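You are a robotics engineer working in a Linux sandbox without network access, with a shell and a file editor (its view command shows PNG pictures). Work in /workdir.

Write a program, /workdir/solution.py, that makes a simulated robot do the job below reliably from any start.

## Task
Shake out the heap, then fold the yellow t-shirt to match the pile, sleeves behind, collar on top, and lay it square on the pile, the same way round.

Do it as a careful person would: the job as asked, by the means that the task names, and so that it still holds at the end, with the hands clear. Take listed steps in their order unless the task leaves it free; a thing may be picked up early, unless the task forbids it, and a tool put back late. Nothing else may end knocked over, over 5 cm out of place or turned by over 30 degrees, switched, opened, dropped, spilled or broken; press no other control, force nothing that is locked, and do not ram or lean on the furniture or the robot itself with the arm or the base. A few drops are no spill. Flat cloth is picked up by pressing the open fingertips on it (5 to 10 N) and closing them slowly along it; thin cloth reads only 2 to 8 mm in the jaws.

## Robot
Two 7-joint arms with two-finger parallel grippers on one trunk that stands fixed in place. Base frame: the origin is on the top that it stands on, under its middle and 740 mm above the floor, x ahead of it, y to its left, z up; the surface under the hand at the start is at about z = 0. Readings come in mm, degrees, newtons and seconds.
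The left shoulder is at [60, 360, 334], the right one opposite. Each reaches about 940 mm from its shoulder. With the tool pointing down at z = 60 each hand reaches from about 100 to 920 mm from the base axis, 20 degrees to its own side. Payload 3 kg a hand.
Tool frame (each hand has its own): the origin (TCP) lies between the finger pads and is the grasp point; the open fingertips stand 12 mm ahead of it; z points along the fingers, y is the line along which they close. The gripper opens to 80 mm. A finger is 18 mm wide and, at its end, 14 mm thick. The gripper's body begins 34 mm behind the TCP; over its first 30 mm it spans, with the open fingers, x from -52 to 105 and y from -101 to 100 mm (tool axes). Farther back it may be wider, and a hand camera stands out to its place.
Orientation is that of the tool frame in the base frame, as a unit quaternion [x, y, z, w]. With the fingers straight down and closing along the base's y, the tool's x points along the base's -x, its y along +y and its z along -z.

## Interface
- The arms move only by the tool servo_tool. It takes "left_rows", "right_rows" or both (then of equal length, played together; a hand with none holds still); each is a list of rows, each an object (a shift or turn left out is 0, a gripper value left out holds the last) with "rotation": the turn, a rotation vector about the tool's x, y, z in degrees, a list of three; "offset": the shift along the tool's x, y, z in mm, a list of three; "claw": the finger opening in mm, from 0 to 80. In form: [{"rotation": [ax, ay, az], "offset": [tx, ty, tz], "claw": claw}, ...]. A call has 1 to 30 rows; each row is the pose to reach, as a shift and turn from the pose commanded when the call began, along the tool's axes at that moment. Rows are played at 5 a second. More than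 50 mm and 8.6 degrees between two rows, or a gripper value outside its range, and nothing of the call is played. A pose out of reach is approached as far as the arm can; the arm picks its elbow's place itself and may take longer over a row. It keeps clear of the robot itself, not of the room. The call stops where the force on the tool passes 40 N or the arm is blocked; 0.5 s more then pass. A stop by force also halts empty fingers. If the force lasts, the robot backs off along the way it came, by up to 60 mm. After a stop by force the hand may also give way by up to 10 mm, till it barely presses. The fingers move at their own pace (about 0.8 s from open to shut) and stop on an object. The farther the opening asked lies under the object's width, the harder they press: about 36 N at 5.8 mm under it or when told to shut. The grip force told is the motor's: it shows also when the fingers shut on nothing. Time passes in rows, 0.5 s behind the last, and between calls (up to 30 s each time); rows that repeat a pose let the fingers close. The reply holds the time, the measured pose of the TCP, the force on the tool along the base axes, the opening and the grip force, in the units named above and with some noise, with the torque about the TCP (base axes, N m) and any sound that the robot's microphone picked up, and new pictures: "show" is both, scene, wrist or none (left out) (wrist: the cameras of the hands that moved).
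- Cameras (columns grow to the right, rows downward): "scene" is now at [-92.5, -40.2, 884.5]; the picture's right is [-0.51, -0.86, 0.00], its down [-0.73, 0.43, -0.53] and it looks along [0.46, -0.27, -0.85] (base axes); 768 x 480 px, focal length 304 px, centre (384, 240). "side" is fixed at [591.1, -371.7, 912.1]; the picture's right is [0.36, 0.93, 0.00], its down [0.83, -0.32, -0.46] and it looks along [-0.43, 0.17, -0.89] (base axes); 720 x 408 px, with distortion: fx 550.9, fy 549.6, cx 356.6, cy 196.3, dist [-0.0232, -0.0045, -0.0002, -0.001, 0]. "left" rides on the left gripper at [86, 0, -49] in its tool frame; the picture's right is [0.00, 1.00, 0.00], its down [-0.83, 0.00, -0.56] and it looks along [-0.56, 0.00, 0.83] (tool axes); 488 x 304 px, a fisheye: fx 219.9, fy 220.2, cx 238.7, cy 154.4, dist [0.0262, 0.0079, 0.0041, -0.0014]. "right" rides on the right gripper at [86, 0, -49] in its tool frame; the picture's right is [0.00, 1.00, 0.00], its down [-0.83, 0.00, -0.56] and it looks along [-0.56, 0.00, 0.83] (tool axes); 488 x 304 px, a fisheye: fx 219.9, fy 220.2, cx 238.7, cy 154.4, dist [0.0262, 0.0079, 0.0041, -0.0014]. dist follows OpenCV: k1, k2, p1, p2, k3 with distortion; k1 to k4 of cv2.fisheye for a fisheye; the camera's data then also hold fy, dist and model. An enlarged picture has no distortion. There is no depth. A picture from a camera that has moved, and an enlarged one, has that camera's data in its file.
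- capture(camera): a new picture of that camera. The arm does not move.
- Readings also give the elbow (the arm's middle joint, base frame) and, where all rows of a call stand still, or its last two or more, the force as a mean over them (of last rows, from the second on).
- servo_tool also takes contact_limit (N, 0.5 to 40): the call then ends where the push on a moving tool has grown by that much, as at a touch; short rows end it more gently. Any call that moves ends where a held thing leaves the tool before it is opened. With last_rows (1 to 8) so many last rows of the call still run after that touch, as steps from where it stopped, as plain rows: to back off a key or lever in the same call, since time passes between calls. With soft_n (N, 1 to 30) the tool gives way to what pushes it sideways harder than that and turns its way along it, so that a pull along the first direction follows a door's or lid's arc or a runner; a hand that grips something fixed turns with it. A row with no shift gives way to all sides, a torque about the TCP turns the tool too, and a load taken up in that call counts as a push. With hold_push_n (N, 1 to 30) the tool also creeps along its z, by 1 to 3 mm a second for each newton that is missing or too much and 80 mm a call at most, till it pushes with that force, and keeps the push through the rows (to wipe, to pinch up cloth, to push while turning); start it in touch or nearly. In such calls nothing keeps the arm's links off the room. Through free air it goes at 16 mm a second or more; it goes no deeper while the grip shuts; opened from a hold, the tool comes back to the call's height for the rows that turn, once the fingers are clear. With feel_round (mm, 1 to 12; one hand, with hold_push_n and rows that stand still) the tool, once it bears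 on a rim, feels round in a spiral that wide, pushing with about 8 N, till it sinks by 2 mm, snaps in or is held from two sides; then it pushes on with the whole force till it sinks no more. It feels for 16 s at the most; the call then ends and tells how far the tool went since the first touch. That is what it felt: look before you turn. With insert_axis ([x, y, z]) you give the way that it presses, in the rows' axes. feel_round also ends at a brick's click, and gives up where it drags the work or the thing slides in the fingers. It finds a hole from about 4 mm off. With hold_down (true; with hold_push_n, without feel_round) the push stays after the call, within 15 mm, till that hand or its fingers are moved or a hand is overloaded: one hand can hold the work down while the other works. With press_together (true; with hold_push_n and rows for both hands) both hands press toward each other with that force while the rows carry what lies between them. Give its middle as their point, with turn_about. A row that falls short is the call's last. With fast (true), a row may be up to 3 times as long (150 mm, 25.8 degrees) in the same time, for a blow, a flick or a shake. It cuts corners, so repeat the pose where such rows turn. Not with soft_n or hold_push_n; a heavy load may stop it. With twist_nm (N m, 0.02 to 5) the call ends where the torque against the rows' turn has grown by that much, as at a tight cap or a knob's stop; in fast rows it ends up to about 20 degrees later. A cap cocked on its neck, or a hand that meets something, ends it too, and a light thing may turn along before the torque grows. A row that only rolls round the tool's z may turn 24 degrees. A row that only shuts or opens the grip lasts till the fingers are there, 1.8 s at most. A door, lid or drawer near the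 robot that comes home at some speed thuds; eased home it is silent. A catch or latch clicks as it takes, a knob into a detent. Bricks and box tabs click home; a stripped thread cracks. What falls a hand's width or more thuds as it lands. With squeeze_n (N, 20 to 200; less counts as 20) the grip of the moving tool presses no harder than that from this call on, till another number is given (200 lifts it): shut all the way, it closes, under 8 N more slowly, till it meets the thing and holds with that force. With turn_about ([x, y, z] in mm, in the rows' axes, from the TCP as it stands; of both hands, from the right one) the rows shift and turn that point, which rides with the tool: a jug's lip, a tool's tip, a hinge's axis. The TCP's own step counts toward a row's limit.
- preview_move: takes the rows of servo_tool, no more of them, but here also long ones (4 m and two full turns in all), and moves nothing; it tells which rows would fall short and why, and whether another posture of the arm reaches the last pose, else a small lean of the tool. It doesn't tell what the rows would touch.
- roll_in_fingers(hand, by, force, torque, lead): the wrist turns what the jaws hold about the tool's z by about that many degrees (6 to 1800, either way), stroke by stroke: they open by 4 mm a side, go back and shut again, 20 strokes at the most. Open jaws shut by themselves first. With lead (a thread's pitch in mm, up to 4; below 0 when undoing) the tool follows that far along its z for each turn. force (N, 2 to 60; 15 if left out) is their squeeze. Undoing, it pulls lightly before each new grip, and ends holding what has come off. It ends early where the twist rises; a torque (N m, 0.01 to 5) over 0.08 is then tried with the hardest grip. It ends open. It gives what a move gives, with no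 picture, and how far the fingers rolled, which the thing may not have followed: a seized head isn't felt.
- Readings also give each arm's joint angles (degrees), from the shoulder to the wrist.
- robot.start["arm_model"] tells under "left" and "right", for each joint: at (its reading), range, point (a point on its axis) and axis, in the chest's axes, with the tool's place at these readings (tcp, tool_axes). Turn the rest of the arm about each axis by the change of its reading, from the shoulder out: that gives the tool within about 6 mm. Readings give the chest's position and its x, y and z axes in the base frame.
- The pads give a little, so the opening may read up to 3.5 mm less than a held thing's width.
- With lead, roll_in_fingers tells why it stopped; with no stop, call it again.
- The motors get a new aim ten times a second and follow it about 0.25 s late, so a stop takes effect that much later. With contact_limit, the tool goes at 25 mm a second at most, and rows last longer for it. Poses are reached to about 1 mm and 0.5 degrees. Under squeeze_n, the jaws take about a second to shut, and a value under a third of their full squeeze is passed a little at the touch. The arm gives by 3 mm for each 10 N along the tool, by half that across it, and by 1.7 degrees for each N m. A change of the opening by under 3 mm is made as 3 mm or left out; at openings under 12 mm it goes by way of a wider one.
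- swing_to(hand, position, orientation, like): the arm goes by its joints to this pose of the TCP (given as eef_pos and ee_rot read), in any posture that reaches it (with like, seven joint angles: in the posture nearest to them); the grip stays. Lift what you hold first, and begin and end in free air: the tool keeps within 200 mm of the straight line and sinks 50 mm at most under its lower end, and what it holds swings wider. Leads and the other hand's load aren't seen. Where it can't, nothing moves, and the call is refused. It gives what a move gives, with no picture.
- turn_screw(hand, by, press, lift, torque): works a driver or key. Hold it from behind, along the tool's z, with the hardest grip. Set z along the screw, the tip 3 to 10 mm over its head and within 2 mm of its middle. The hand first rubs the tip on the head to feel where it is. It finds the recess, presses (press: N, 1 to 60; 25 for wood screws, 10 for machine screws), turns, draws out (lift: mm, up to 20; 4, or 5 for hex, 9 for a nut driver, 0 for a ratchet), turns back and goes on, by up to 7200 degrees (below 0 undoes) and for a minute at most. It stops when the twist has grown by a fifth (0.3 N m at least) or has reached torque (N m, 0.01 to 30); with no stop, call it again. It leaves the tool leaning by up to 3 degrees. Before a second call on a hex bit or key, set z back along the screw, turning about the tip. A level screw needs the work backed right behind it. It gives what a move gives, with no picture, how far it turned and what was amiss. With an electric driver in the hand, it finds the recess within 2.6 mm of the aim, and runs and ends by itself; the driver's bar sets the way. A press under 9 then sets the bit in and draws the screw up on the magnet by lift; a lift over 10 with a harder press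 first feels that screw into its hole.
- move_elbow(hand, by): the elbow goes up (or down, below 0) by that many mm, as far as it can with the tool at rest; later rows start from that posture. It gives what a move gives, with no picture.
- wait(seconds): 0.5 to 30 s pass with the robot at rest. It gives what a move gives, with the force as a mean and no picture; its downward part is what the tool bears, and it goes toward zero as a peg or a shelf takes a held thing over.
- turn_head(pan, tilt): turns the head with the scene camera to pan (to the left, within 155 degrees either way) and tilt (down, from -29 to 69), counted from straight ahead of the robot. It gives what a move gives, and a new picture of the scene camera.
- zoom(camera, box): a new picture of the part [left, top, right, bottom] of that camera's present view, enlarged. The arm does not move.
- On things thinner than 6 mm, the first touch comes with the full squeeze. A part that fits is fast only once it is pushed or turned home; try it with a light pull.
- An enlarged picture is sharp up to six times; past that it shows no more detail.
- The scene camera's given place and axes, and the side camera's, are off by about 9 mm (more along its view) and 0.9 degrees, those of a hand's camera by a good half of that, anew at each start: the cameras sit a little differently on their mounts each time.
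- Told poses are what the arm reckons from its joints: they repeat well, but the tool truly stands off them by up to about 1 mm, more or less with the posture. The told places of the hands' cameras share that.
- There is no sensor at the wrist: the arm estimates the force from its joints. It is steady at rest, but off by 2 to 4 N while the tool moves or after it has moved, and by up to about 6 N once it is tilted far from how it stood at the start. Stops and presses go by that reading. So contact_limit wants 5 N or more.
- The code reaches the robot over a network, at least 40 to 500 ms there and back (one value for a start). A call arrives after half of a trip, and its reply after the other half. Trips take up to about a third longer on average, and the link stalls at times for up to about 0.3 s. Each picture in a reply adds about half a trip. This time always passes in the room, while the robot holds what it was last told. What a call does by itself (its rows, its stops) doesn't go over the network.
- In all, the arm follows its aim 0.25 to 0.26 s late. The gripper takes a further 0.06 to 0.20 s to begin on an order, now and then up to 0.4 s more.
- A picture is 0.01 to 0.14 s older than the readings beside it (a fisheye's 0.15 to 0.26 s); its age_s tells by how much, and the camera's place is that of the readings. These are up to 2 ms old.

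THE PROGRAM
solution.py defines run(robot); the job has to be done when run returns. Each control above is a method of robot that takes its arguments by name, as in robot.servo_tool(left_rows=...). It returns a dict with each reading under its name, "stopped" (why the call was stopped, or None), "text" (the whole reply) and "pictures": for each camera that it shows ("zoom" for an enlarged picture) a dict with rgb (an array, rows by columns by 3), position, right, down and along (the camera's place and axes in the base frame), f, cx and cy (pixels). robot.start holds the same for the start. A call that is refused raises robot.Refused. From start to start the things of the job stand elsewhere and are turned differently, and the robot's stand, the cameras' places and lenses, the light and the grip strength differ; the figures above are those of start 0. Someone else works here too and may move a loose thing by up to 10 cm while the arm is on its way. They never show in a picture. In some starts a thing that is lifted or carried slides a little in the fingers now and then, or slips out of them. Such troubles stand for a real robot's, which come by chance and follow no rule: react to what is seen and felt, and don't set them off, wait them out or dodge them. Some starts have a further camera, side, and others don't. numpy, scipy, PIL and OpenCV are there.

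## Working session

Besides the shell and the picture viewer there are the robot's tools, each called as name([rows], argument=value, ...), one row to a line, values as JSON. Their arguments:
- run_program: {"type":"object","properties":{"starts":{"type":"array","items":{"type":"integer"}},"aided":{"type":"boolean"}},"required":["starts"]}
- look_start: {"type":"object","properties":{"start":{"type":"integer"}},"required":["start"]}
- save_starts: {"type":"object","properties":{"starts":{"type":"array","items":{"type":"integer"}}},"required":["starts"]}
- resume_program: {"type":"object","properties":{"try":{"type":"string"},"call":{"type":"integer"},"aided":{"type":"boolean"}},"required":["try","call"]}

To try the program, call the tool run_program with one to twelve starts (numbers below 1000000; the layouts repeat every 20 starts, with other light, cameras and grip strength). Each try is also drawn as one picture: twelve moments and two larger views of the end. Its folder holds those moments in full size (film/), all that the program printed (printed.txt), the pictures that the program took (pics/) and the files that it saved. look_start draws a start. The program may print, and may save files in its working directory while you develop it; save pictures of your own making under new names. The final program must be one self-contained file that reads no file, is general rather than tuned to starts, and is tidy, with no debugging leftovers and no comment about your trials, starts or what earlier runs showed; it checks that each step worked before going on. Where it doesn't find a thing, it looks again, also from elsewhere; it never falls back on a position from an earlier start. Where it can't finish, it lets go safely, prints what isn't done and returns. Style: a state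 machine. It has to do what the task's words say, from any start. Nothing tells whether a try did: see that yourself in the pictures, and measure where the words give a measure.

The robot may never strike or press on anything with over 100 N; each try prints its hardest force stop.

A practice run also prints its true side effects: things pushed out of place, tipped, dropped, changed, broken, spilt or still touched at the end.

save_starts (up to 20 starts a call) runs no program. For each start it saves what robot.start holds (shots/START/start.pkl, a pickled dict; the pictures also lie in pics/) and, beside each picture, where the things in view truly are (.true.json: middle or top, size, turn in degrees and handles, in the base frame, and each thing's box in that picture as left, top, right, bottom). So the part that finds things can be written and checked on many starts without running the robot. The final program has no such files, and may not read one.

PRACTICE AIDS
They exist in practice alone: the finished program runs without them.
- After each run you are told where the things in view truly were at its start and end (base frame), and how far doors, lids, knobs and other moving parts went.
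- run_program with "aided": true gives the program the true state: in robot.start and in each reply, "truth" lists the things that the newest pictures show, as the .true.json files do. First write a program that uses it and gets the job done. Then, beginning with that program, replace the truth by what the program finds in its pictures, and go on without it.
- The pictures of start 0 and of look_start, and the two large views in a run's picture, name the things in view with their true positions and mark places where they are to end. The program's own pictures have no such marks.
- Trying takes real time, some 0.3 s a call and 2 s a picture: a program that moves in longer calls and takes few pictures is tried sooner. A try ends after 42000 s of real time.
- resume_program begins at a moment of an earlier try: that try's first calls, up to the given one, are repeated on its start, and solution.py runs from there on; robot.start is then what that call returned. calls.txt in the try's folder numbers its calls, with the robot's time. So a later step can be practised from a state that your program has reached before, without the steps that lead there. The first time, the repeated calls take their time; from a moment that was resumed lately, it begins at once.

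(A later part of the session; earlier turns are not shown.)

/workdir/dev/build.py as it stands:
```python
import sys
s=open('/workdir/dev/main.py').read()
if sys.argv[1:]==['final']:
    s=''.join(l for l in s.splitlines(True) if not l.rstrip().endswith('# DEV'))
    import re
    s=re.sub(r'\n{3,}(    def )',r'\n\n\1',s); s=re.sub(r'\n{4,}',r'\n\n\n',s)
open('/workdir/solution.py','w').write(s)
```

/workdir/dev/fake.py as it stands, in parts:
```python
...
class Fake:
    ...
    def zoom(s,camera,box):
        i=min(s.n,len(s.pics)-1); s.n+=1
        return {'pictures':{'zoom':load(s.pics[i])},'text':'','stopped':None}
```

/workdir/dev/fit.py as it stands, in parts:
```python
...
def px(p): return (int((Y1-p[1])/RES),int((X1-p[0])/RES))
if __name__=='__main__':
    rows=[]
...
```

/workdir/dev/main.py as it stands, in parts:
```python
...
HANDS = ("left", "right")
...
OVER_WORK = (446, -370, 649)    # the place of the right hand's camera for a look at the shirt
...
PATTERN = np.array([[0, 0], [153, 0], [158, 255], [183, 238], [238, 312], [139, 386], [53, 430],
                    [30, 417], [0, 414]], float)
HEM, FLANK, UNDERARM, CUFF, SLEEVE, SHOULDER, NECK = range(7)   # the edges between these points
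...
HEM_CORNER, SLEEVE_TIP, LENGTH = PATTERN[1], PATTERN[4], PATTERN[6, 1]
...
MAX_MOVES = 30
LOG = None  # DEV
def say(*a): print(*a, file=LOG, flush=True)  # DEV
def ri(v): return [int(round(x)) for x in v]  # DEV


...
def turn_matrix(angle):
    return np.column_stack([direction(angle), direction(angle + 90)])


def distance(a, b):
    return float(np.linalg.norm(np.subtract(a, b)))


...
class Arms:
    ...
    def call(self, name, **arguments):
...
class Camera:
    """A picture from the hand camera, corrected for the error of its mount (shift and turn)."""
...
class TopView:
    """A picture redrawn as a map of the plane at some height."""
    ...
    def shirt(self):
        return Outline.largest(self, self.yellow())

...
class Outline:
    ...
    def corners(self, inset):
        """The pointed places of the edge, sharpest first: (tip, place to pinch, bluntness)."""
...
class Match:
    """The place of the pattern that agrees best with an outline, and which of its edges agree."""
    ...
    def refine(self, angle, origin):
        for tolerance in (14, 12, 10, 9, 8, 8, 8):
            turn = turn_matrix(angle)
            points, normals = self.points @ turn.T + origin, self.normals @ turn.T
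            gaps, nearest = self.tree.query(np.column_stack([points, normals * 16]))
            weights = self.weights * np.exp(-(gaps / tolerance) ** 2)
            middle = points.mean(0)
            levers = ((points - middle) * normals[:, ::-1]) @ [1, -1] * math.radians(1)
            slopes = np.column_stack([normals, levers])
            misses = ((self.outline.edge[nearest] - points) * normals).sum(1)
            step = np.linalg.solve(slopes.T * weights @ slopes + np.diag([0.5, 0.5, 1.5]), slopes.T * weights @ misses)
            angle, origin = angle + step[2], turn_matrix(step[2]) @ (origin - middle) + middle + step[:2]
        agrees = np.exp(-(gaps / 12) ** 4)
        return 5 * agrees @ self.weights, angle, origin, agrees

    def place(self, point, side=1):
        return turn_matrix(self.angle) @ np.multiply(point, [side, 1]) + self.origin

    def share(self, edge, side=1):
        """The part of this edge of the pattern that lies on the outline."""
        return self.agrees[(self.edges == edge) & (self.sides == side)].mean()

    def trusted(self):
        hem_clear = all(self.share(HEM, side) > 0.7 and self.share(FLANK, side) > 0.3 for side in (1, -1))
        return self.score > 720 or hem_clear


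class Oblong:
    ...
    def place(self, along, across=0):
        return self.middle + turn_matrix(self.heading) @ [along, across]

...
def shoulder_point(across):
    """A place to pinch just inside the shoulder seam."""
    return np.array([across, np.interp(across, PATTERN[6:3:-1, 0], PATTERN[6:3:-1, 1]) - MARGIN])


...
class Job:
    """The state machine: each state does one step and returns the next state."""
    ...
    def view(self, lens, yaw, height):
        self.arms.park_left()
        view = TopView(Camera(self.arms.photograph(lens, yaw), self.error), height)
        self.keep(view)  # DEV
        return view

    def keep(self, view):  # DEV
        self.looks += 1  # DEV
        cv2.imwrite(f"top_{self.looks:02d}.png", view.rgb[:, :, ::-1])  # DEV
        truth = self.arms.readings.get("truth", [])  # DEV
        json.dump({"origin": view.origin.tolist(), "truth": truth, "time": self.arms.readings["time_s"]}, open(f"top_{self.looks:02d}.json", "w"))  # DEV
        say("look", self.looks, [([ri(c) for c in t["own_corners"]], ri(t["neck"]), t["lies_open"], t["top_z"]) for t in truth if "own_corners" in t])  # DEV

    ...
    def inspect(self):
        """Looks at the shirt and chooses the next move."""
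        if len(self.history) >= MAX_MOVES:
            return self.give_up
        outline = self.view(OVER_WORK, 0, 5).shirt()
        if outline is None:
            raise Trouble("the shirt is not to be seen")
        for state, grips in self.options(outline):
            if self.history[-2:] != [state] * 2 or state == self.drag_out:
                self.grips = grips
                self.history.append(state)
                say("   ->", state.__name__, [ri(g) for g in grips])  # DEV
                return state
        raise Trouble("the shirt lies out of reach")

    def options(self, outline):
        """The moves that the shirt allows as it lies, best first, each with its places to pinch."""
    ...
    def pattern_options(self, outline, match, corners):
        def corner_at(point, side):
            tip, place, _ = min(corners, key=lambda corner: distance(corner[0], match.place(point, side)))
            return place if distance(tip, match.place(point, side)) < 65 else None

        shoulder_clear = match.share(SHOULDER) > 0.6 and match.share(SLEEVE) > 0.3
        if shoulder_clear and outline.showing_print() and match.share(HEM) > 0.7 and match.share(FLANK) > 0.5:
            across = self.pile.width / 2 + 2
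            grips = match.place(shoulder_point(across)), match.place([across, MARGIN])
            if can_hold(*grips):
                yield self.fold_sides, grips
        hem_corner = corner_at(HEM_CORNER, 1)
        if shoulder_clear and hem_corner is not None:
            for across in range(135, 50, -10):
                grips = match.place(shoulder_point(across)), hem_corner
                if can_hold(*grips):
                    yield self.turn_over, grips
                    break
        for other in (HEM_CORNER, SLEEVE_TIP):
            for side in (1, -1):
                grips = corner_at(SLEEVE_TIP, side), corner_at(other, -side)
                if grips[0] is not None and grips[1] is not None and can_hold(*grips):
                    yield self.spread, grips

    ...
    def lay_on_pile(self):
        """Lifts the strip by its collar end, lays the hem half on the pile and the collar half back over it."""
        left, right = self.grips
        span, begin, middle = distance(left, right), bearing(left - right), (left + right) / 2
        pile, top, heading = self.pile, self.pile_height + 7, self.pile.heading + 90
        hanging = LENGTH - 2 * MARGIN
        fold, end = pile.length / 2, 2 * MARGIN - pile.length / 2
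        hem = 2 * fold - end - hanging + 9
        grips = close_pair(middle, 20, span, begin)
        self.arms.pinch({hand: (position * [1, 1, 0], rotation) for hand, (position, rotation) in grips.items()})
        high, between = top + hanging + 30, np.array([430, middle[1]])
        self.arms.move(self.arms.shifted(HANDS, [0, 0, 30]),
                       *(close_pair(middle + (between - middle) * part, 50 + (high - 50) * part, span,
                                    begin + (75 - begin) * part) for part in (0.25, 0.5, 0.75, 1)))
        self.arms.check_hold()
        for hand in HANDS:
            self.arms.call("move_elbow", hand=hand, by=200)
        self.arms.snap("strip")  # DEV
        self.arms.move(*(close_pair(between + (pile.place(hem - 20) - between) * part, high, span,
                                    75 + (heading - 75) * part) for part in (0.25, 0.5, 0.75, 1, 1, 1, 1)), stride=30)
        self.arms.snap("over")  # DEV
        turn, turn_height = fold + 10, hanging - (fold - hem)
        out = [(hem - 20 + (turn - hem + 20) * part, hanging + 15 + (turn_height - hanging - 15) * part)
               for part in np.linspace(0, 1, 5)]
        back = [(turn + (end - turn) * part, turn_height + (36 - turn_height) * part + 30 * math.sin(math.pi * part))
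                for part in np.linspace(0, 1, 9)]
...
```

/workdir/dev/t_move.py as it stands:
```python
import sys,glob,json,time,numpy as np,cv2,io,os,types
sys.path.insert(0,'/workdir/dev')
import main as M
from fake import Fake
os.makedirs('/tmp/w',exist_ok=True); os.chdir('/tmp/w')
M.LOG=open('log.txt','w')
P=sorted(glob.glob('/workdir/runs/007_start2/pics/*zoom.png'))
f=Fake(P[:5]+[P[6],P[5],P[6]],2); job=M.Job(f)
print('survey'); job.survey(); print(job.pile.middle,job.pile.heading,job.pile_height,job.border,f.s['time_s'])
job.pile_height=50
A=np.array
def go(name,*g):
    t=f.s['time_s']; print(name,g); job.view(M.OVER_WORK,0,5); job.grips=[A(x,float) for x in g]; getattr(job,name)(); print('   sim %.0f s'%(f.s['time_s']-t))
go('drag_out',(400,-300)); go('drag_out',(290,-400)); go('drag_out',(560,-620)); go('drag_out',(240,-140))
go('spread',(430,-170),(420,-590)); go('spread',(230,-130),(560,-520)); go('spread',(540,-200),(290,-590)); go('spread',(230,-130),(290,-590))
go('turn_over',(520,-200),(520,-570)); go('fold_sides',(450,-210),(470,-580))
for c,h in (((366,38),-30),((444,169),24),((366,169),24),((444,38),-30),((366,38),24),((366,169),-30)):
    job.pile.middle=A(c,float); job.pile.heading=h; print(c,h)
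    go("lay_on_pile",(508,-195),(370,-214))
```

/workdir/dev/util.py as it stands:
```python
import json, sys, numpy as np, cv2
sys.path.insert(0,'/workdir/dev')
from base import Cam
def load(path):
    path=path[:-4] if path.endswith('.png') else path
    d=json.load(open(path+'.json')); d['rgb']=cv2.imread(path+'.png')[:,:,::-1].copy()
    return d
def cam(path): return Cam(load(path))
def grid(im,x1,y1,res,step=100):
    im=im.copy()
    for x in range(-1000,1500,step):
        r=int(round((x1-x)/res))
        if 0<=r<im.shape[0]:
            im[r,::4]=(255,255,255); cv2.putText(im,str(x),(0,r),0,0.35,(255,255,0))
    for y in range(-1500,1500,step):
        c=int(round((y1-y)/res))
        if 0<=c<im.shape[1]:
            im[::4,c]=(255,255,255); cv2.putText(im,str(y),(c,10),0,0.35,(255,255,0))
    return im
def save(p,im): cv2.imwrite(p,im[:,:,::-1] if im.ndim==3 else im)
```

```bash
cd /workdir; for n in 2 7 8 9 14 16; do echo "== $n"; grep -E "^mount|^pile|PREVIEW|STOP|TROUBLE" runs/009_start$n/log.txt | cut -c1-330 | sed "s/'name'.*'centre'//; s/'size.*'yaw'//;s/'tilt.*//" | head -12; done;  for n in 16 9; do sed -n '/^LAY_ON/,$p' runs/009_start$n/log.txt | grep -E "^  [a-z]" | cut -c1-170; done
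```

```text
== 2
mount [2.87, -10.29, 0.32, -0.13, 0.04, 0.05]
pile [369.9  37.7] 76.1 221 x 183 h 36.4 -70.0 [{: [369.0, 38.0, 39.0], : 76.0, 
TROUBLE the shirt is not on the pile
== 7
mount [0.31, 0.32, 6.24, -0.05, 0.55, -0.25]
pile [385.5 140.2] 115.0 221 x 180 h 38.1 -70.0 [{: [383.0, 138.0, 39.0], : 114.0, 
TROUBLE the shirt is not on the pile
== 8
mount [-0.4, 0.21, -2.68, 0.03, 0.18, 0.84]
pile [444.5  93.9] 89.3 221 x 182 h 40.6 -70.0 [{: [444.0, 94.0, 39.0], : 87.0, 
TROUBLE the shirt is not on the pile
== 9
mount [3.03, 2.61, 1.35, 0.15, -0.17, -0.01]
pile [371.7  56.9] 60.7 219 x 182 h 39.1 -70.0 [{: [370.0, 58.0, 39.0], : 60.0, 
TROUBLE the shirt is not on the pile
== 14
mount [-0.09, 4.3, -5.17, -0.4, 0.57, -0.25]
pile [434.2  45.3] 104.0 221 x 181 h 35.5 -70.0 [{: [432.0, 44.0, 39.0], : 103.0, 
TROUBLE the shirt is not on the pile
== 16
mount [-1.48, -7.05, 10.3, -0.32, -0.1, -0.51]
pile [366.6 169.3] 111.0 222 x 182 h 37.1 -70.0 [{: [366.0, 169.0, 39.0], : 110.0, 
TROUBLE the shirt is not on the pile
  swing_to  r177 s61 l[450,380,300] w79.9 q[-32,-28,28] el[7,281,646] r[417,-370,560] w79.9 q[0,-10,-1] el[86,-361,660] 
  swing_to  r188 s65 l[450,380,300] w79.9 q[-32,-28,28] el[7,281,646] r[408,-405,130] w79.9 q[-38,-10,35] el[99,-331,657] 
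  swing_to  r197 s69 l[508,-195,130] w79.9 q[47,47,3] el[254,149,491] r[408,-405,130] w79.9 q[-38,-10,35] el[99,-331,657] 
  servo_tool r232 s73 l[508,-195,125] w26.5 q[24,53,35] el[309,198,470] r[370,-214,126] w26.2 q[-22,-13,55] el[60,-287,652] 
  servo_tool r241 s77 l[447,-136,460] w26.5 q[20,12,35] el[167,272,630] r[413,-273,459] w26.2 q[-7,-38,13] el[-70,-325,631] 
  move_elbow r246 s79 l[447,-136,460] w26.5 q[20,12,35] el[168,272,629] r[413,-273,459] w26.2 q[-7,-38,13] el[-70,-325,631] 
  move_elbow r249 s80 l[447,-136,460] w26.5 q[20,12,35] el[168,272,629] r[413,-273,459] w26.2 q[-7,-38,13] el[-70,-325,631] 
  servo_tool r264 s85 l[241,195,460] w26.5 q[13,-39,20] el[-81,363,629] r[290,66,460] w26.2 q[16,-19,27] el[19,-333,657] 
  servo_tool r275 s89 l[455,278,231] w26.5 q[5,-17,6] el[43,353,660] r[505,148,230] w26.2 q[24,29,27] el[243,-237,575] 
  servo_tool r285 s93 l[279,211,79] w26.5 q[14,-4,20] el[107,319,655] r[329,79,80] w26.2 q[11,29,41] el[252,-266,581] 
  servo_tool r292 s96 l[297,199,185] w30.6 q[14,-24,20] el[-4,347,654] r[348,69,185] w30.3 q[1,12,50] el[179,-295,631] 
  swing_to  r298 s98 l[450,380,300] w30.6 q[-32,-29,28] el[6,281,646] r[348,69,184] w30.3 q[1,13,50] el[180,-295,631] 
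  swing_to  r308 s103 l[450,380,300] w30.6 q[-32,-29,28] el[6,281,646] r[367,85,391] w30.3 q[118,-33,-62] el[191,-450,619] 
  wait      r311 s104 l[450,380,300] w30.6 q[-32,-29,28] el[6,281,646] r[367,85,391] w30.3 q[118,-33,-62] el[191,-450,619] 
  swing_to  r125 s41 l[450,380,300] w80.0 q[-32,-29,28] el[6,282,646] r[417,-370,560] w80.0 q[2,-10,-3] el[86,-363,660] 
  swing_to  r136 s44 l[450,380,300] w80.0 q[-32,-29,28] el[6,282,646] r[409,-405,130] w80.0 q[-39,-10,36] el[99,-329,657] 
  swing_to  r143 s48 l[508,-195,130] w80.0 q[47,46,3] el[253,149,492] r[409,-405,130] w80.0 q[-39,-10,36] el[100,-330,657] 
  servo_tool r153 s51 l[508,-194,124] w26.2 q[25,52,33] el[305,195,473] r[369,-214,125] w26.0 q[-23,-13,57] el[61,-285,652] 
  servo_tool r163 s55 l[449,-136,463] w26.2 q[23,12,32] el[169,268,628] r[412,-272,462] w26.0 q[-7,-39,13] el[-72,-324,631] 
  move_elbow r166 s56 l[449,-137,462] w26.2 q[23,12,32] el[169,267,628] r[412,-272,462] w26.0 q[-7,-39,13] el[-72,-324,631] 
  move_elbow r169 s57 l[449,-137,462] w26.2 q[23,12,32] el[169,268,628] r[412,-272,462] w26.0 q[-7,-39,13] el[-72,-324,631] 
  servo_tool r182 s62 l[309,173,462] w26.2 q[19,-39,10] el[-72,391,631] r[240,51,462] w26.0 q[1,-40,46] el[-99,-303,613] 
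  servo_tool r191 s65 l[512,59,231] w26.2 q[18,7,15] el[164,305,639] r[442,-61,230] w26.0 q[-30,-12,68] el[70,-277,650] 
  servo_tool r201 s69 l[348,150,82] w26.2 q[20,4,18] el[145,303,644] r[282,28,82] w26.0 q[-66,-21,135] el[45,-184,609] 
  servo_tool r208 s71 l[348,150,187] w30.2 q[20,-19,16] el[26,347,659] r[281,28,186] w30.0 q[-9,-14,72] el[20,-274,647] 
  swing_to  r216 s74 l[450,380,300] w30.2 q[-32,-29,28] el[6,281,646] r[282,28,186] w30.0 q[-9,-14,73] el[20,-274,646] 
  swing_to  r226 s78 l[450,380,300] w30.2 q[-32,-29,28] el[6,281,646] r[372,-27,392] w30.0 q[47,-29,-6] el[12,-426,650] 
  wait      r229 s79 l[450,380,300] w30.2 q[-32,-29,28] el[6,281,646] r[372,-27,391] w30.0 q[47,-29,-6] el[12,-425,650] 
```

```bash
cd /workdir; cat > /tmp/t.py <<'EOF'
import sys,glob,json,time,numpy as np,cv2,io,os,types
sys.path.insert(0,'/workdir/dev')
import main as M
from util import load
os.chdir('/tmp/w'); M.LOG=sys.stdout
for d,k in ((3,1),(0,2),(0,6),(2,3),(3,2),(2,5)):
    p=sorted(glob.glob(f'/workdir/runs/006_start{d}/pics/*zoom.png'))[k]
    job=M.Job(types.SimpleNamespace(start={})); job.border=-90; job.pile=types.SimpleNamespace(width=178,length=212)
    v=M.TopView(M.Camera(load(p),np.zeros(6)),5); o=v.shirt(); m=M.Match(o)
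    next(job.options(o)); print('  T',m.place(M.SLEEVE_TIP,1).round(),m.place(M.SLEEVE_TIP,-1).round(),'H',m.place(M.HEM_CORNER,1).round(),m.place(M.HEM_CORNER,-1).round(),[(M.ri(c[0]),round(c[2],2)) for c in o.corners(27)])
EOF
python3 /tmp/t.py
```

```text
   match 529 angle 86 [463, -335] [[0.9, 0.6, 0.0, 0.0, 0.0, 0.0, 0.0], [1.0, 0.6, 0.0, 0.0, 0.0, 0.0, 0.0]] print 0.0 area 91847.25
  T [168. -77.] [ 136. -552.] H [ 474. -182.] [ 453. -488.] [([251, -563], np.float64(0.28)), ([447, -488], np.float64(0.31)), ([197, -339], np.float64(0.32)), ([465, -191], np.float64(0.33)), ([200, -288], np.float64(0.33)), ([269, -120], np.float64(0.33)), ([183, -517], np.float64(0.35)), ([210, -149], np.float64(0.41))]
   match 1036 angle -133 [104, -175] [[0.0, 0.0, 0.6, 0.6, 0.8, 1.0, 0.6], [0.1, 1.0, 1.0, 1.0, 0.9, 0.9, 0.2]] print 4320.0 area 98520.75
  T [ 164. -562.] [ 494. -219.] H [  -2. -285.] [210. -64.] [([218, -69], np.float64(0.22)), ([499, -228], np.float64(0.32)), ([158, -536], np.float64(0.33)), ([411, -203], np.float64(0.33)), ([166, -474], np.float64(0.38)), ([379, -514], np.float64(0.39)), ([443, -444], np.float64(0.41))]
   match 722 angle 92 [560, -301] [[0.0, 0.7, 0.0, 0.1, 0.7, 1.0, 1.0], [0.0, 0.6, 0.0, 0.0, 0.1, 1.0, 0.4]] print 0.0 area 110002.5
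  T [237. -79.] [ 260. -554.] H [ 553. -148.] [ 568. -454.] [([219, -80], np.float64(0.25)), ([487, -159], np.float64(0.26)), ([471, -462], np.float64(0.29)), ([210, -537], np.float64(0.31)), ([126, -268], np.float64(0.35)), ([133, -359], np.float64(0.39)), ([254, -111], np.float64(0.41)), ([181, -502], np.float64(0.44))]
   match 877 angle -9 [359, -547] [[1.0, 1.0, 0.6, 0.8, 0.2, 0.0, 0.0], [1.0, 0.9, 0.0, 0.4, 0.0, 0.0, 0.0]] print 0.0 area 106238.25
  T [ 644. -278.] [ 175. -201.] H [ 510. -572.] [ 208. -523.] [([205, -205], np.float64(0.27)), ([632, -275], np.float64(0.28)), ([216, -522], np.float64(0.3)), ([497, -569], np.float64(0.33)), ([592, -325], np.float64(0.37)), ([204, -250], np.float64(0.41))]
   match 762 angle -141 [91, -138] [[0.0, 0.0, 0.0, 0.0, 0.0, 0.2, 0.8], [0.0, 0.8, 0.9, 1.0, 1.0, 1.0, 0.9]] print 0.0 area 78792.75
  T [  97. -531.] [ 471. -236.] H [ -29. -233.] [211. -44.] [([177, -573], np.float64(0.24)), ([225, -68], np.float64(0.26)), ([474, -239], np.float64(0.3)), ([306, -506], np.float64(0.34)), ([389, -210], np.float64(0.35)), ([395, -447], np.float64(0.37))]
   match 756 angle -14 [361, -566] [[1.0, 0.8, 0.0, 0.0, 0.0, 0.0, 0.0], [1.0, 0.9, 0.5, 0.5, 0.1, 0.0, 0.0]] print 0.0 area 119477.25
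  T [ 669. -323.] [ 208. -205.] H [ 509. -604.] [ 213. -528.] [([510, -598], np.float64(0.28)), ([595, -364], np.float64(0.32)), ([217, -235], np.float64(0.34)), ([220, -521], np.float64(0.35)), ([487, -175], np.float64(0.38)), ([395, -176], np.float64(0.43)), ([249, -273], np.float64(0.44))]
```

```bash
cd /workdir; python3 - <<'EOF'
s=open('dev/main.py').read()
def rep(a,b):
    global s
    assert s.count(a)==1,(s.count(a),a)
    s=s.replace(a,b)
rep('''        def corner_at(point, side):
            tip, place, _ = min(corners, key=lambda corner: distance(corner[0], match.place(point, side)))
            return place if distance(tip, match.place(point, side)) < 65 else None

''','''        def hem_corner(side):
            near = [place for tip, place, _ in corners if distance(match.local(tip, side), HEM_CORNER) < 65]
            return near[0] if near else None

        def sleeve_tip(side):
            across, along = np.reshape([match.local(tip, side) for tip, _, _ in corners], (-1, 2)).T
            outward = np.where((along > 160) & (along < LENGTH), across, 0)
            return corners[outward.argmax()][1] if outward.max(initial=0) > HEM_CORNER[0] + 25 else None

''')
rep('''        hem_corner = corner_at(HEM_CORNER, 1)
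        if shoulder_clear and hem_corner is not None:
            for across in range(135, 50, -10):
                grips = match.place(shoulder_point(across)), hem_corner
''','''        if shoulder_clear and hem_corner(1) is not None:
            for across in range(135, 50, -10):
                grips = match.place(shoulder_point(across)), hem_corner(1)
''')
rep('''        for other in (HEM_CORNER, SLEEVE_TIP):
            for side in (1, -1):
                grips = corner_at(SLEEVE_TIP, side), corner_at(other, -side)
''','''        for other in (hem_corner, sleeve_tip):
            for side in (1, -1):
                grips = sleeve_tip(side), other(-side)
''')
rep('''    def share(self, edge, side=1):
''','''    def local(self, place, side=1):
        return (place - self.origin) @ turn_matrix(self.angle) * [side, 1]

    def share(self, edge, side=1):
''')
rep('''        for hand in HANDS:
            self.arms.call("move_elbow", hand=hand, by=200)
''','')
rep("self.pile_height + 7","self.pile_height + 11")
rep('''        if len(self.history) >= MAX_MOVES:
            return self.give_up
        outline = self.view(OVER_WORK, 0, 5).shirt()
''','''        if len(self.history) >= MAX_MOVES:
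            return self.give_up
        outline = self.view(OVER_WORK, 0, 5).shirt()
''')
rep('''                say("   ->", state.__name__, [ri(g) for g in grips])  # DEV
''','''                say("   ->", state.__name__, [ri(g) for g in grips])  # DEV
                if time.time() - self.arms.t0 > 60 * (LIMIT + 10 * (state == self.fold_sides) + 25 * (state == self.lay_on_pile)): return None  # DEV
''')
rep("LOG = None  # DEV\n","LOG, LIMIT = None, 70  # DEV\n")
open('dev/main.py','w').write(s)
EOF
python3 /tmp/t.py >/dev/null && python3 dev/t_opt.py 6 7 8 9 14 15; python3 dev/t_move.py 2>&1 | grep -v LIMIT | grep -cE "IK|Error"; python3 dev/build.py; python3 -c "import solution"
```

```text
0
```

View /tmp/a.png

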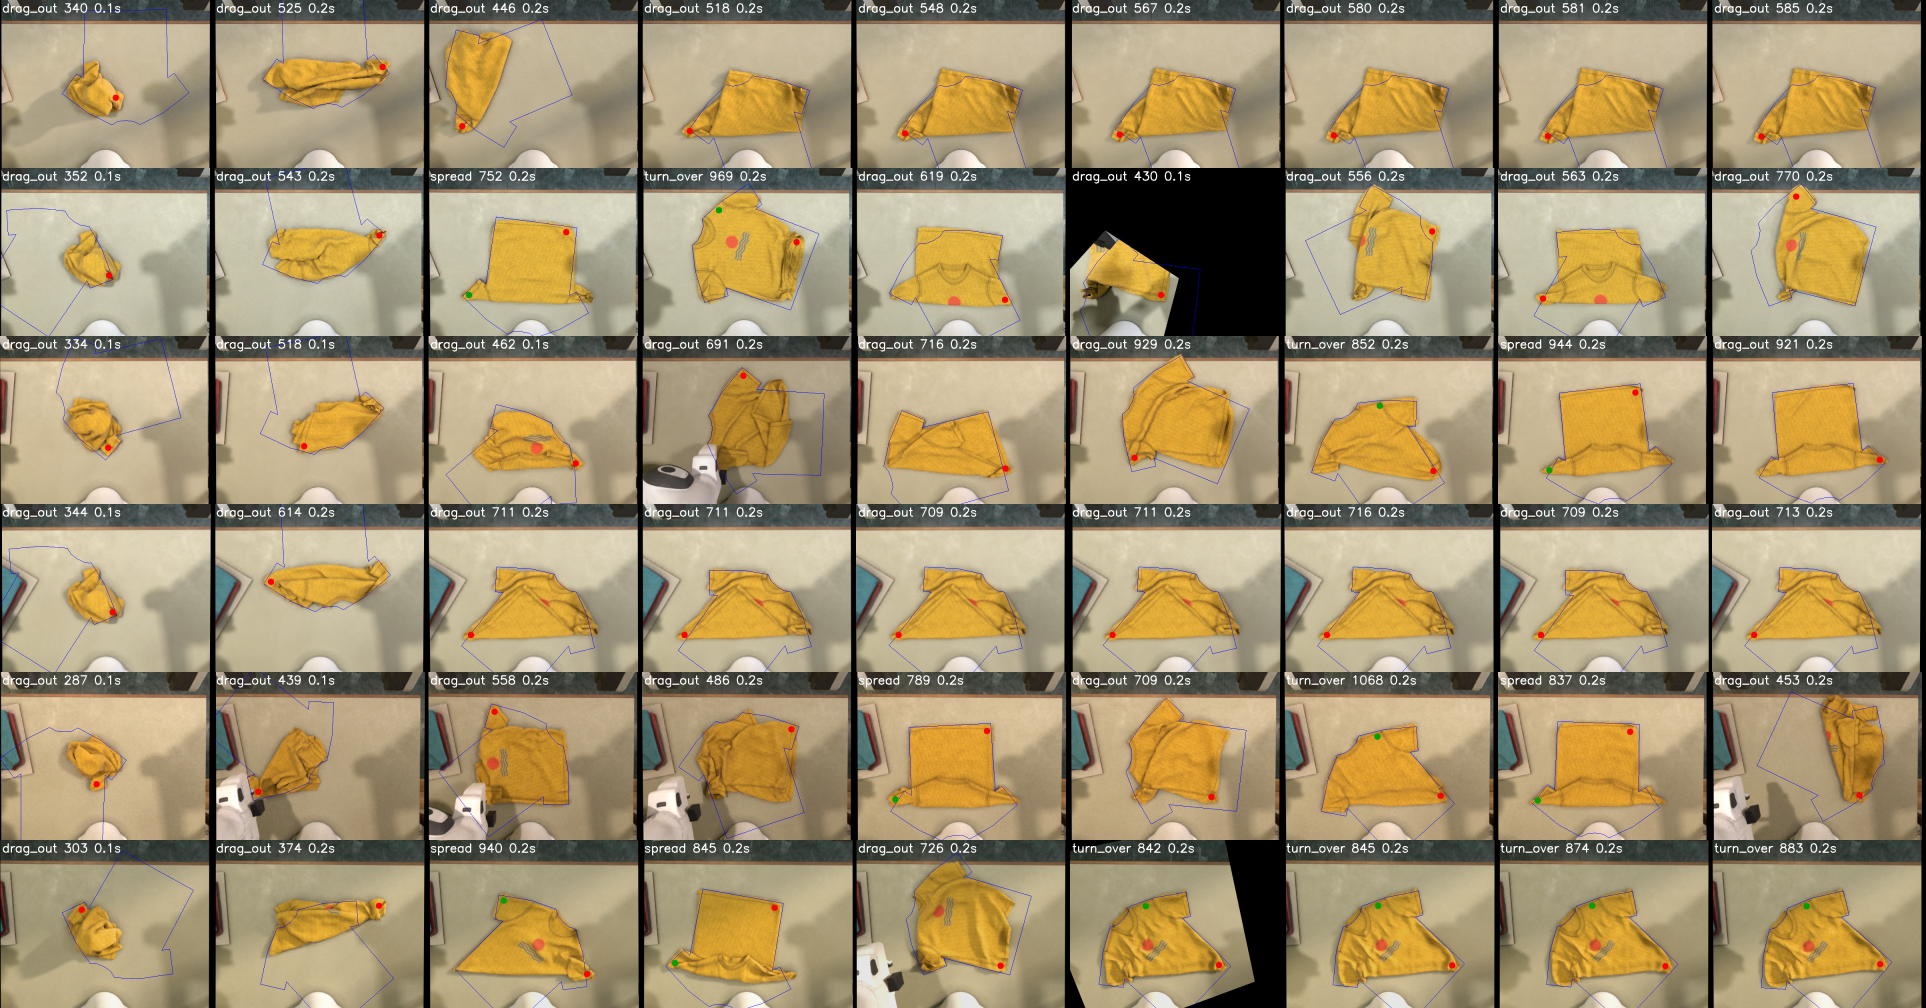

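```bash
cd /workdir; python3 - <<'EOF'
s=open('dev/main.py').read()
def rep(a,b):
    global s
    assert s.count(a)==1,(s.count(a),a)
    s=s.replace(a,b)
rep('''        return 5 * agrees @ self.weights, angle, origin, agrees
''','''        hem_clear = all(agrees[(self.edges == edge) & (self.sides == side)].mean() > least
                        for edge, least in ((HEM, 0.7), (FLANK, 0.3)) for side in (1, -1))
        return 5 * agrees @ self.weights + 250 * hem_clear, angle, origin, agrees
''')
rep('''        hem_clear = all(self.share(HEM, side) > 0.7 and self.share(FLANK, side) > 0.3 for side in (1, -1))
        return self.score > 720 or hem_clear
''','''        return self.score > 700
''')
open('dev/main.py','w').write(s)
EOF
python3 /tmp/t.py | grep match | cut -c1-60; python3 dev/build.py; python3 -c "import solution"
```

```text
   match 779 angle 86 [463, -335] [[0.9, 0.6, 0.0, 0.0, 0.0,
   match 1036 angle -133 [104, -175] [[0.0, 0.0, 0.6, 0.6, 0
   match 916 angle 87 [482, -313] [[1.0, 0.9, 0.0, 0.3, 0.0,
   match 1127 angle -9 [359, -547] [[1.0, 1.0, 0.6, 0.8, 0.2
   match 762 angle -141 [91, -138] [[0.0, 0.0, 0.0, 0.0, 0.0
   match 1006 angle -14 [361, -566] [[1.0, 0.8, 0.0, 0.0, 0.
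```

run_program(starts=[0,1,2,3,4,5,6,7,8,9,14,16], aided=true)

```text
start 0: the program ran to its end; ended at 251 s after 96 calls; force stops 0; side effects: none; picture: runs/010_start0/film.png
truly, at the start (base frame, mm): yellow t-shirt middle [351.0, -322.0, 32.0], its own corners (two of the hem, then the upper outer ends) [[355.0, -401.0, 1.0], [347.0, -329.0, 1.0], [449.0, -273.0, 1.0], [274.0, -377.0, 1.0]], the middle of its top edge [373.0, -238.0, 5.0], 21% lying open; folded teal t-shirt middle [420.0, 117.0, 39.0], turned 103.0 degrees; folded red t-shirt middle [409.0, 105.0, 18.0], turned 100.0 degrees; clothes board middle [416.0, 112.0, 4.0], turned 102.0 degrees
truly, at the end (base frame, mm): yellow t-shirt middle [418.0, -375.0, 18.0], its own corners (two of the hem, then the upper outer ends) [[483.0, -344.0, 2.0], [384.0, -246.0, 2.0], [391.0, -186.0, 1.0], [444.0, -596.0, 1.0]], the middle of its top edge [348.0, -386.0, 23.0], 34% lying open; folded teal t-shirt middle [420.0, 117.0, 39.0], turned 103.0 degrees; folded red t-shirt middle [409.0, 105.0, 18.0], turned 100.0 degrees; clothes board middle [416.0, 112.0, 4.0], turned 102.0 degrees
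spread: the cloth is not in the fingers
Not done: the shirt is not shaken out

start 1: the program ran to its end; ended at 263 s after 110 calls; force stops 0; side effects: none; picture: runs/010_start1/film.png
truly, at the start (base frame, mm): yellow t-shirt middle [373.0, -325.0, 35.0], its own corners (two of the hem, then the upper outer ends) [[417.0, -332.0, 1.0], [367.0, -352.0, 2.0], [257.0, -334.0, 1.0], [413.0, -267.0, 1.0]], the middle of its top edge [343.0, -324.0, 56.0], 18% lying open; folded teal t-shirt middle [393.0, 162.0, 39.0], turned 91.0 degrees; folded red t-shirt middle [383.0, 158.0, 18.0], turned 88.0 degrees; clothes board middle [388.0, 158.0, 4.0], turned 90.0 degrees
truly, at the end (base frame, mm): yellow t-shirt middle [388.0, -379.0, 11.0], its own corners (two of the hem, then the upper outer ends) [[348.0, -305.0, 18.0], [479.0, -178.0, 6.0], [370.0, -230.0, 1.0], [422.0, -615.0, 16.0]], the middle of its top edge [422.0, -432.0, 1.0], 44% lying open; folded teal t-shirt middle [393.0, 162.0, 39.0], turned 91.0 degrees; folded red t-shirt middle [383.0, 158.0, 18.0], turned 88.0 degrees; clothes board middle [388.0, 158.0, 4.0], turned 90.0 degrees
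spread: the cloth is not in the fingers
spread: the cloth is not in the fingers
inspect: swing_to was refused: it found no way there; nothing moved
inspect: swing_to was refused: it found no way there; nothing moved
Not done: the shirt is not shaken out

start 2: the program ran to its end; ended at 240 s after 100 calls; force stops 0; side effects: none; picture: runs/010_start2/film.png
truly, at the start (base frame, mm): yellow t-shirt middle [351.0, -322.0, 32.0], its own corners (two of the hem, then the upper outer ends) [[355.0, -401.0, 1.0], [347.0, -329.0, 1.0], [449.0, -273.0, 1.0], [274.0, -377.0, 1.0]], the middle of its top edge [373.0, -238.0, 5.0], 21% lying open; folded teal t-shirt middle [369.0, 38.0, 39.0], turned 76.0 degrees; folded red t-shirt middle [359.0, 38.0, 18.0], turned 73.0 degrees; clothes board middle [363.0, 35.0, 4.0], turned 75.0 degrees
truly, at the end (base frame, mm): yellow t-shirt middle [427.0, -350.0, 15.0], its own corners (two of the hem, then the upper outer ends) [[399.0, -268.0, 40.0], [439.0, -130.0, 4.0], [395.0, -209.0, 1.0], [442.0, -592.0, 25.0]], the middle of its top edge [426.0, -400.0, 4.0], 36% lying open; folded teal t-shirt middle [369.0, 38.0, 39.0], turned 76.0 degrees
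Not done: the shirt is not shaken out

start 3: the program ran to its end; ended at 263 s after 106 calls; force stops 0; side effects: none; picture: runs/010_start3/film.png
truly, at the start (base frame, mm): yellow t-shirt middle [369.0, -328.0, 32.0], its own corners (two of the hem, then the upper outer ends) [[365.0, -249.0, 1.0], [373.0, -321.0, 1.0], [271.0, -377.0, 1.0], [446.0, -273.0, 1.0]], the middle of its top edge [347.0, -412.0, 5.0], 20% lying open; folded teal t-shirt middle [422.0, 75.0, 39.0], turned 68.0 degrees; folded red t-shirt middle [413.0, 71.0, 18.0], turned 65.0 degrees; clothes board middle [415.0, 73.0, 4.0], turned 66.0 degrees
truly, at the end (base frame, mm): yellow t-shirt middle [314.0, -260.0, 7.0], its own corners (two of the hem, then the upper outer ends) [[487.0, -313.0, 12.0], [358.0, -49.0, 2.0], [337.0, -90.0, 1.0], [290.0, -506.0, 20.0]], the middle of its top edge [404.0, -318.0, 2.0], 52% lying open; folded teal t-shirt middle [422.0, 75.0, 39.0], turned 68.0 degrees; folded red t-shirt middle [413.0, 71.0, 18.0], turned 65.0 degrees; clothes board middle [415.0, 73.0, 4.0], turned 66.0 degrees
spread: the cloth is not in the fingers
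spread: the cloth is not in the fingers
Not done: the shirt is not shaken out

start 4: the program ran to its end; ended at 236 s after 96 calls; force stops 0; side effects: none; picture: runs/010_start4/film.png
truly, at the start (base frame, mm): yellow t-shirt middle [373.0, -325.0, 35.0], its own corners (two of the hem, then the upper outer ends) [[417.0, -332.0, 1.0], [367.0, -352.0, 2.0], [257.0, -334.0, 1.0], [413.0, -267.0, 1.0]], the middle of its top edge [343.0, -324.0, 56.0], 18% lying open; folded teal t-shirt middle [409.0, 111.0, 39.0], turned 99.0 degrees; folded red t-shirt middle [397.0, 100.0, 18.0], turned 96.0 degrees; clothes board middle [404.0, 106.0, 4.0], turned 97.0 degrees
truly, at the end (base frame, mm): yellow t-shirt middle [397.0, -348.0, 16.0], its own corners (two of the hem, then the upper outer ends) [[371.0, -143.0, 12.0], [394.0, -367.0, 1.0], [427.0, -614.0, 19.0], [397.0, -147.0, 31.0]], the middle of its top edge [471.0, -385.0, 2.0], 34% lying open; folded teal t-shirt middle [409.0, 111.0, 39.0], turned 99.0 degrees; folded red t-shirt middle [397.0, 100.0, 18.0], turned 96.0 degrees; clothes board middle [404.0, 106.0, 4.0], turned 97.0 degrees
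spread: the cloth is not in the fingers
Not done: the shirt is not shaken out

start 5: the program ran to its end; ended at 256 s after 104 calls; force stops 0; side effects: none; picture: runs/010_start5/film.png
truly, at the start (base frame, mm): yellow t-shirt middle [351.0, -322.0, 32.0], its own corners (two of the hem, then the upper outer ends) [[355.0, -401.0, 1.0], [347.0, -329.0, 1.0], [449.0, -273.0, 1.0], [274.0, -377.0, 1.0]], the middle of its top edge [373.0, -238.0, 5.0], 21% lying open; folded teal t-shirt middle [373.0, 139.0, 39.0], turned 112.0 degrees; folded red t-shirt middle [365.0, 131.0, 18.0], turned 109.0 degrees; clothes board middle [370.0, 133.0, 4.0], turned 111.0 degrees
truly, at the end (base frame, mm): yellow t-shirt middle [339.0, -359.0, 5.0], its own corners (two of the hem, then the upper outer ends) [[497.0, -148.0, 2.0], [562.0, -462.0, 6.0], [325.0, -588.0, 18.0], [204.0, -149.0, 3.0]], the middle of its top edge [341.0, -364.0, 6.0], 70% lying open; folded teal t-shirt middle [373.0, 139.0, 39.0], turned 112.0 degrees; folded red t-shirt middle [365.0, 131.0, 18.0], turned 109.0 degrees; clothes board middle [370.0, 133.0, 4.0], turned 111.0 degrees
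Not done: the shirt is not shaken out

start 6: the program ran to its end; ended at 232 s after 88 calls; force stops 0; side effects: none; picture: runs/010_start6/film.png
truly, at the start (base frame, mm): yellow t-shirt middle [347.0, -325.0, 35.0], its own corners (two of the hem, then the upper outer ends) [[303.0, -318.0, 1.0], [353.0, -298.0, 2.0], [463.0, -316.0, 1.0], [307.0, -383.0, 1.0]], the middle of its top edge [377.0, -326.0, 56.0], 18% lying open; folded teal t-shirt middle [417.0, 143.0, 39.0], turned 109.0 degrees; folded red t-shirt middle [409.0, 133.0, 18.0], turned 107.0 degrees; clothes board middle [414.0, 137.0, 4.0], turned 108.0 degrees
truly, at the end (base frame, mm): yellow t-shirt middle [382.0, -328.0, 7.0], its own corners (two of the hem, then the upper outer ends) [[515.0, -523.0, 2.0], [285.0, -534.0, 12.0], [360.0, -226.0, 15.0], [550.0, -243.0, 1.0]], the middle of its top edge [340.0, -140.0, 2.0], 74% lying open; folded teal t-shirt middle [417.0, 143.0, 39.0], turned 109.0 degrees; folded red t-shirt middle [409.0, 133.0, 18.0], turned 107.0 degrees; clothes board middle [414.0, 137.0, 4.0], turned 108.0 degrees
Not done: the shirt is not folded

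start 7: the program ran to its end; ended at 255 s after 100 calls; force stops 0; side effects: none; picture: runs/010_start7/film.png
truly, at the start (base frame, mm): yellow t-shirt middle [347.0, -325.0, 35.0], its own corners (two of the hem, then the upper outer ends) [[303.0, -318.0, 1.0], [353.0, -298.0, 2.0], [463.0, -316.0, 1.0], [307.0, -383.0, 1.0]], the middle of its top edge [377.0, -326.0, 56.0], 18% lying open; folded teal t-shirt middle [383.0, 138.0, 39.0], turned 114.0 degrees; folded red t-shirt middle [376.0, 131.0, 18.0], turned 111.0 degrees; clothes board middle [381.0, 132.0, 4.0], turned 112.0 degrees
truly, at the end (base frame, mm): yellow t-shirt middle [419.0, -355.0, 12.0], its own corners (two of the hem, then the upper outer ends) [[381.0, -183.0, 4.0], [378.0, -301.0, 2.0], [442.0, -609.0, 19.0], [403.0, -144.0, 15.0]], the middle of its top edge [503.0, -382.0, 2.0], 38% lying open; folded teal t-shirt middle [383.0, 138.0, 39.0], turned 114.0 degrees; folded red t-shirt middle [376.0, 131.0, 18.0], turned 111.0 degrees; clothes board middle [381.0, 132.0, 4.0], turned 112.0 degrees
Not done: the shirt is not shaken out

start 8: the program ran to its end; ended at 272 s after 110 calls; force stops 0; side effects: none; picture: runs/010_start8/film.png
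truly, at the start (base frame, mm): yellow t-shirt middle [369.0, -328.0, 32.0], its own corners (two of the hem, then the upper outer ends) [[365.0, -249.0, 1.0], [373.0, -321.0, 1.0], [271.0, -377.0, 1.0], [446.0, -273.0, 1.0]], the middle of its top edge [347.0, -412.0, 5.0], 20% lying open; folded teal t-shirt middle [444.0, 94.0, 39.0], turned 87.0 degrees; folded red t-shirt middle [434.0, 94.0, 18.0], turned 84.0 degrees; clothes board middle [438.0, 89.0, 4.0], turned 86.0 degrees
truly, at the end (base frame, mm): yellow t-shirt middle [390.0, -343.0, 15.0], its own corners (two of the hem, then the upper outer ends) [[439.0, -600.0, 20.0], [374.0, -329.0, 13.0], [352.0, -111.0, 20.0], [434.0, -265.0, 39.0]], the middle of its top edge [427.0, -297.0, 2.0], 33% lying open; folded teal t-shirt middle [444.0, 94.0, 39.0], turned 87.0 degrees; folded red t-shirt middle [434.0, 94.0, 18.0], turned 84.0 degrees; clothes board middle [438.0, 89.0, 4.0], turned 86.0 degrees
spread: the cloth is not in the fingers
Not done: the shirt is not shaken out

start 9: the program ran to its end; ended at 251 s after 97 calls; force stops 0; side effects: none; picture: runs/010_start9/film.png
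truly, at the start (base frame, mm): yellow t-shirt middle [347.0, -325.0, 35.0], its own corners (two of the hem, then the upper outer ends) [[303.0, -318.0, 1.0], [353.0, -298.0, 2.0], [463.0, -316.0, 1.0], [307.0, -383.0, 1.0]], the middle of its top edge [377.0, -326.0, 56.0], 18% lying open; folded teal t-shirt middle [370.0, 58.0, 39.0], turned 60.0 degrees; folded red t-shirt middle [361.0, 55.0, 18.0], turned 57.0 degrees; clothes board middle [363.0, 57.0, 4.0], turned 59.0 degrees
truly, at the end (base frame, mm): yellow t-shirt middle [330.0, -317.0, 7.0], its own corners (two of the hem, then the upper outer ends) [[433.0, -146.0, 6.0], [250.0, -87.0, 5.0], [477.0, -293.0, 2.0], [434.0, -472.0, 1.0]], the middle of its top edge [326.0, -493.0, 16.0], 54% lying open; folded teal t-shirt middle [370.0, 58.0, 39.0], turned 60.0 degrees; folded red t-shirt middle [361.0, 55.0, 18.0], turned 57.0 degrees; clothes board middle [363.0, 57.0, 4.0], turned 59.0 degrees
spread: the cloth is not in the fingers
spread: the cloth is not in the fingers
Not done: the shirt is not shaken out

start 14: the program ran to its end; ended at 226 s after 88 calls; force stops 0; side effects: none; picture: runs/010_start14/film.png
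truly, at the start (base frame, mm): yellow t-shirt middle [373.0, -325.0, 35.0], its own corners (two of the hem, then the upper outer ends) [[417.0, -332.0, 1.0], [367.0, -352.0, 2.0], [257.0, -334.0, 1.0], [413.0, -267.0, 1.0]], the middle of its top edge [343.0, -324.0, 56.0], 18% lying open; folded teal t-shirt middle [432.0, 44.0, 39.0], turned 103.0 degrees; folded red t-shirt middle [421.0, 32.0, 18.0], turned 100.0 degrees; clothes board middle [427.0, 39.0, 4.0], turned 102.0 degrees
truly, at the end (base frame, mm): yellow t-shirt middle [365.0, -404.0, 10.0], its own corners (two of the hem, then the upper outer ends) [[346.0, -181.0, 20.0], [348.0, -262.0, 9.0], [333.0, -506.0, 13.0], [531.0, -388.0, 9.0]], the middle of its top edge [407.0, -577.0, 20.0], 61% lying open; folded teal t-shirt middle [432.0, 44.0, 39.0], turned 103.0 degrees; folded red t-shirt middle [421.0, 32.0, 18.0], turned 100.0 degrees
spread: the cloth is not in the fingers
spread: the cloth is not in the fingers
Not done: the shirt is not shaken out

start 16: the program ran to its end; ended at 265 s after 90 calls; force stops 0; side effects: none; picture: runs/010_start16/film.png
truly, at the start (base frame, mm): yellow t-shirt middle [373.0, -325.0, 35.0], its own corners (two of the hem, then the upper outer ends) [[417.0, -332.0, 1.0], [367.0, -352.0, 2.0], [257.0, -334.0, 1.0], [413.0, -267.0, 1.0]], the middle of its top edge [343.0, -324.0, 56.0], 18% lying open; folded teal t-shirt middle [366.0, 169.0, 39.0], turned 110.0 degrees; folded red t-shirt middle [357.0, 159.0, 18.0], turned 107.0 degrees; clothes board middle [363.0, 163.0, 4.0], turned 108.0 degrees
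truly, at the end (base frame, mm): yellow t-shirt middle [362.0, -339.0, 7.0], its own corners (two of the hem, then the upper outer ends) [[419.0, -294.0, 5.0], [255.0, -117.0, 2.0], [530.0, -189.0, 11.0], [314.0, -598.0, 20.0]], the middle of its top edge [493.0, -432.0, 2.0], 67% lying open; folded teal t-shirt middle [366.0, 169.0, 39.0], turned 110.0 degrees; folded red t-shirt middle [357.0, 159.0, 18.0], turned 107.0 degrees; clothes board middle [363.0, 163.0, 4.0], turned 108.0 degrees
Not done: the shirt is not shaken out
```

```bash
cd /workdir
cat > dev/sheet.py <<'EOF'
"""python3 dev/sheet.py out.png RUN start... : one row per start, one tile per look at the shirt."""
import sys,glob,json,cv2,numpy as np,re,os
sys.path.insert(0,'/workdir/dev')
import main as M
SC=float(os.environ.get('SC',0.5)); FIRST=int(os.environ.get('FIRST',1)); N=int(os.environ.get('N',8))
def tiles(d):
    log=open(d+'/log.txt').read(); out=[]
    for part in re.split(r'^look ',log,flags=re.M)[1:]:
        k=int(part.split()[0]); im=cv2.imread(f'{d}/top_{k:02d}.png'); j=json.load(open(f'{d}/top_{k:02d}.json')); org=np.array(j['origin'])
        im=np.clip(im*(235/np.percentile(im,99)),0,255).astype(np.uint8)
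        px=lambda q:tuple(((org-np.array(q[:2]))/1.5)[::-1].round().astype(int).tolist())
        sc=0
        if os.path.exists(f'{d}/fit_{k:02d}.json'):
            sc,a,o=json.load(open(f'{d}/fit_{k:02d}.json'))
            if sc>650: cv2.polylines(im,[np.array([px(q) for q in np.vstack([M.PATTERN,M.PATTERN[::-1]*[-1,1]])@M.turn_matrix(a).T+o])],True,(255,0,0),1)
        op=''
        for t in j['truth']:
            if 'own_corners' in t:
                op=t['lies_open']
                for p,c in zip(t['own_corners']+[t['neck']],'HHTTN'): cv2.putText(im,c,(px(p)[0]-8,px(p)[1]+8),0,0.8,(0,0,0) if c!='T' else (255,0,255),2)
        m=re.search(r'-> (\w+) (.*)',part)
        if m:
            for q,c in zip(json.loads(m[2])[::-1],((0,0,255),(0,160,0))): cv2.circle(im,px(q),7,c,-1)
        im=im[30:400]
        cv2.putText(im,'%s.%d %s %d %s'%(d.split('start')[-1],k,m[1][:6] if m else '',sc,op),(5,26),0,0.9,(255,255,255),2)
        if 'TROUBLE' in part: cv2.putText(im,'TROUBLE',(5,360),0,0.9,(0,0,255),2)
        out.append(cv2.resize(im,None,fx=SC,fy=SC,interpolation=cv2.INTER_AREA))
    return out
if __name__=='__main__':
    rows=[tiles(f'/workdir/runs/{sys.argv[2]}_start{n}')[FIRST-1:FIRST-1+N] for n in sys.argv[3:]]
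    n=max(map(len,rows)); z=np.zeros_like(next(r for r in rows if r)[0])
    cv2.imwrite(sys.argv[1],np.vstack([np.hstack(r+[z]*(n-len(r))) for r in rows]))
EOF
SC=0.47 python3 dev/sheet.py /tmp/a.png 010 0 1 2 3 4 5; SC=0.47 python3 dev/sheet.py /tmp/b.png 010 6 7 8 9 14 16
```

```text
(no output)
```

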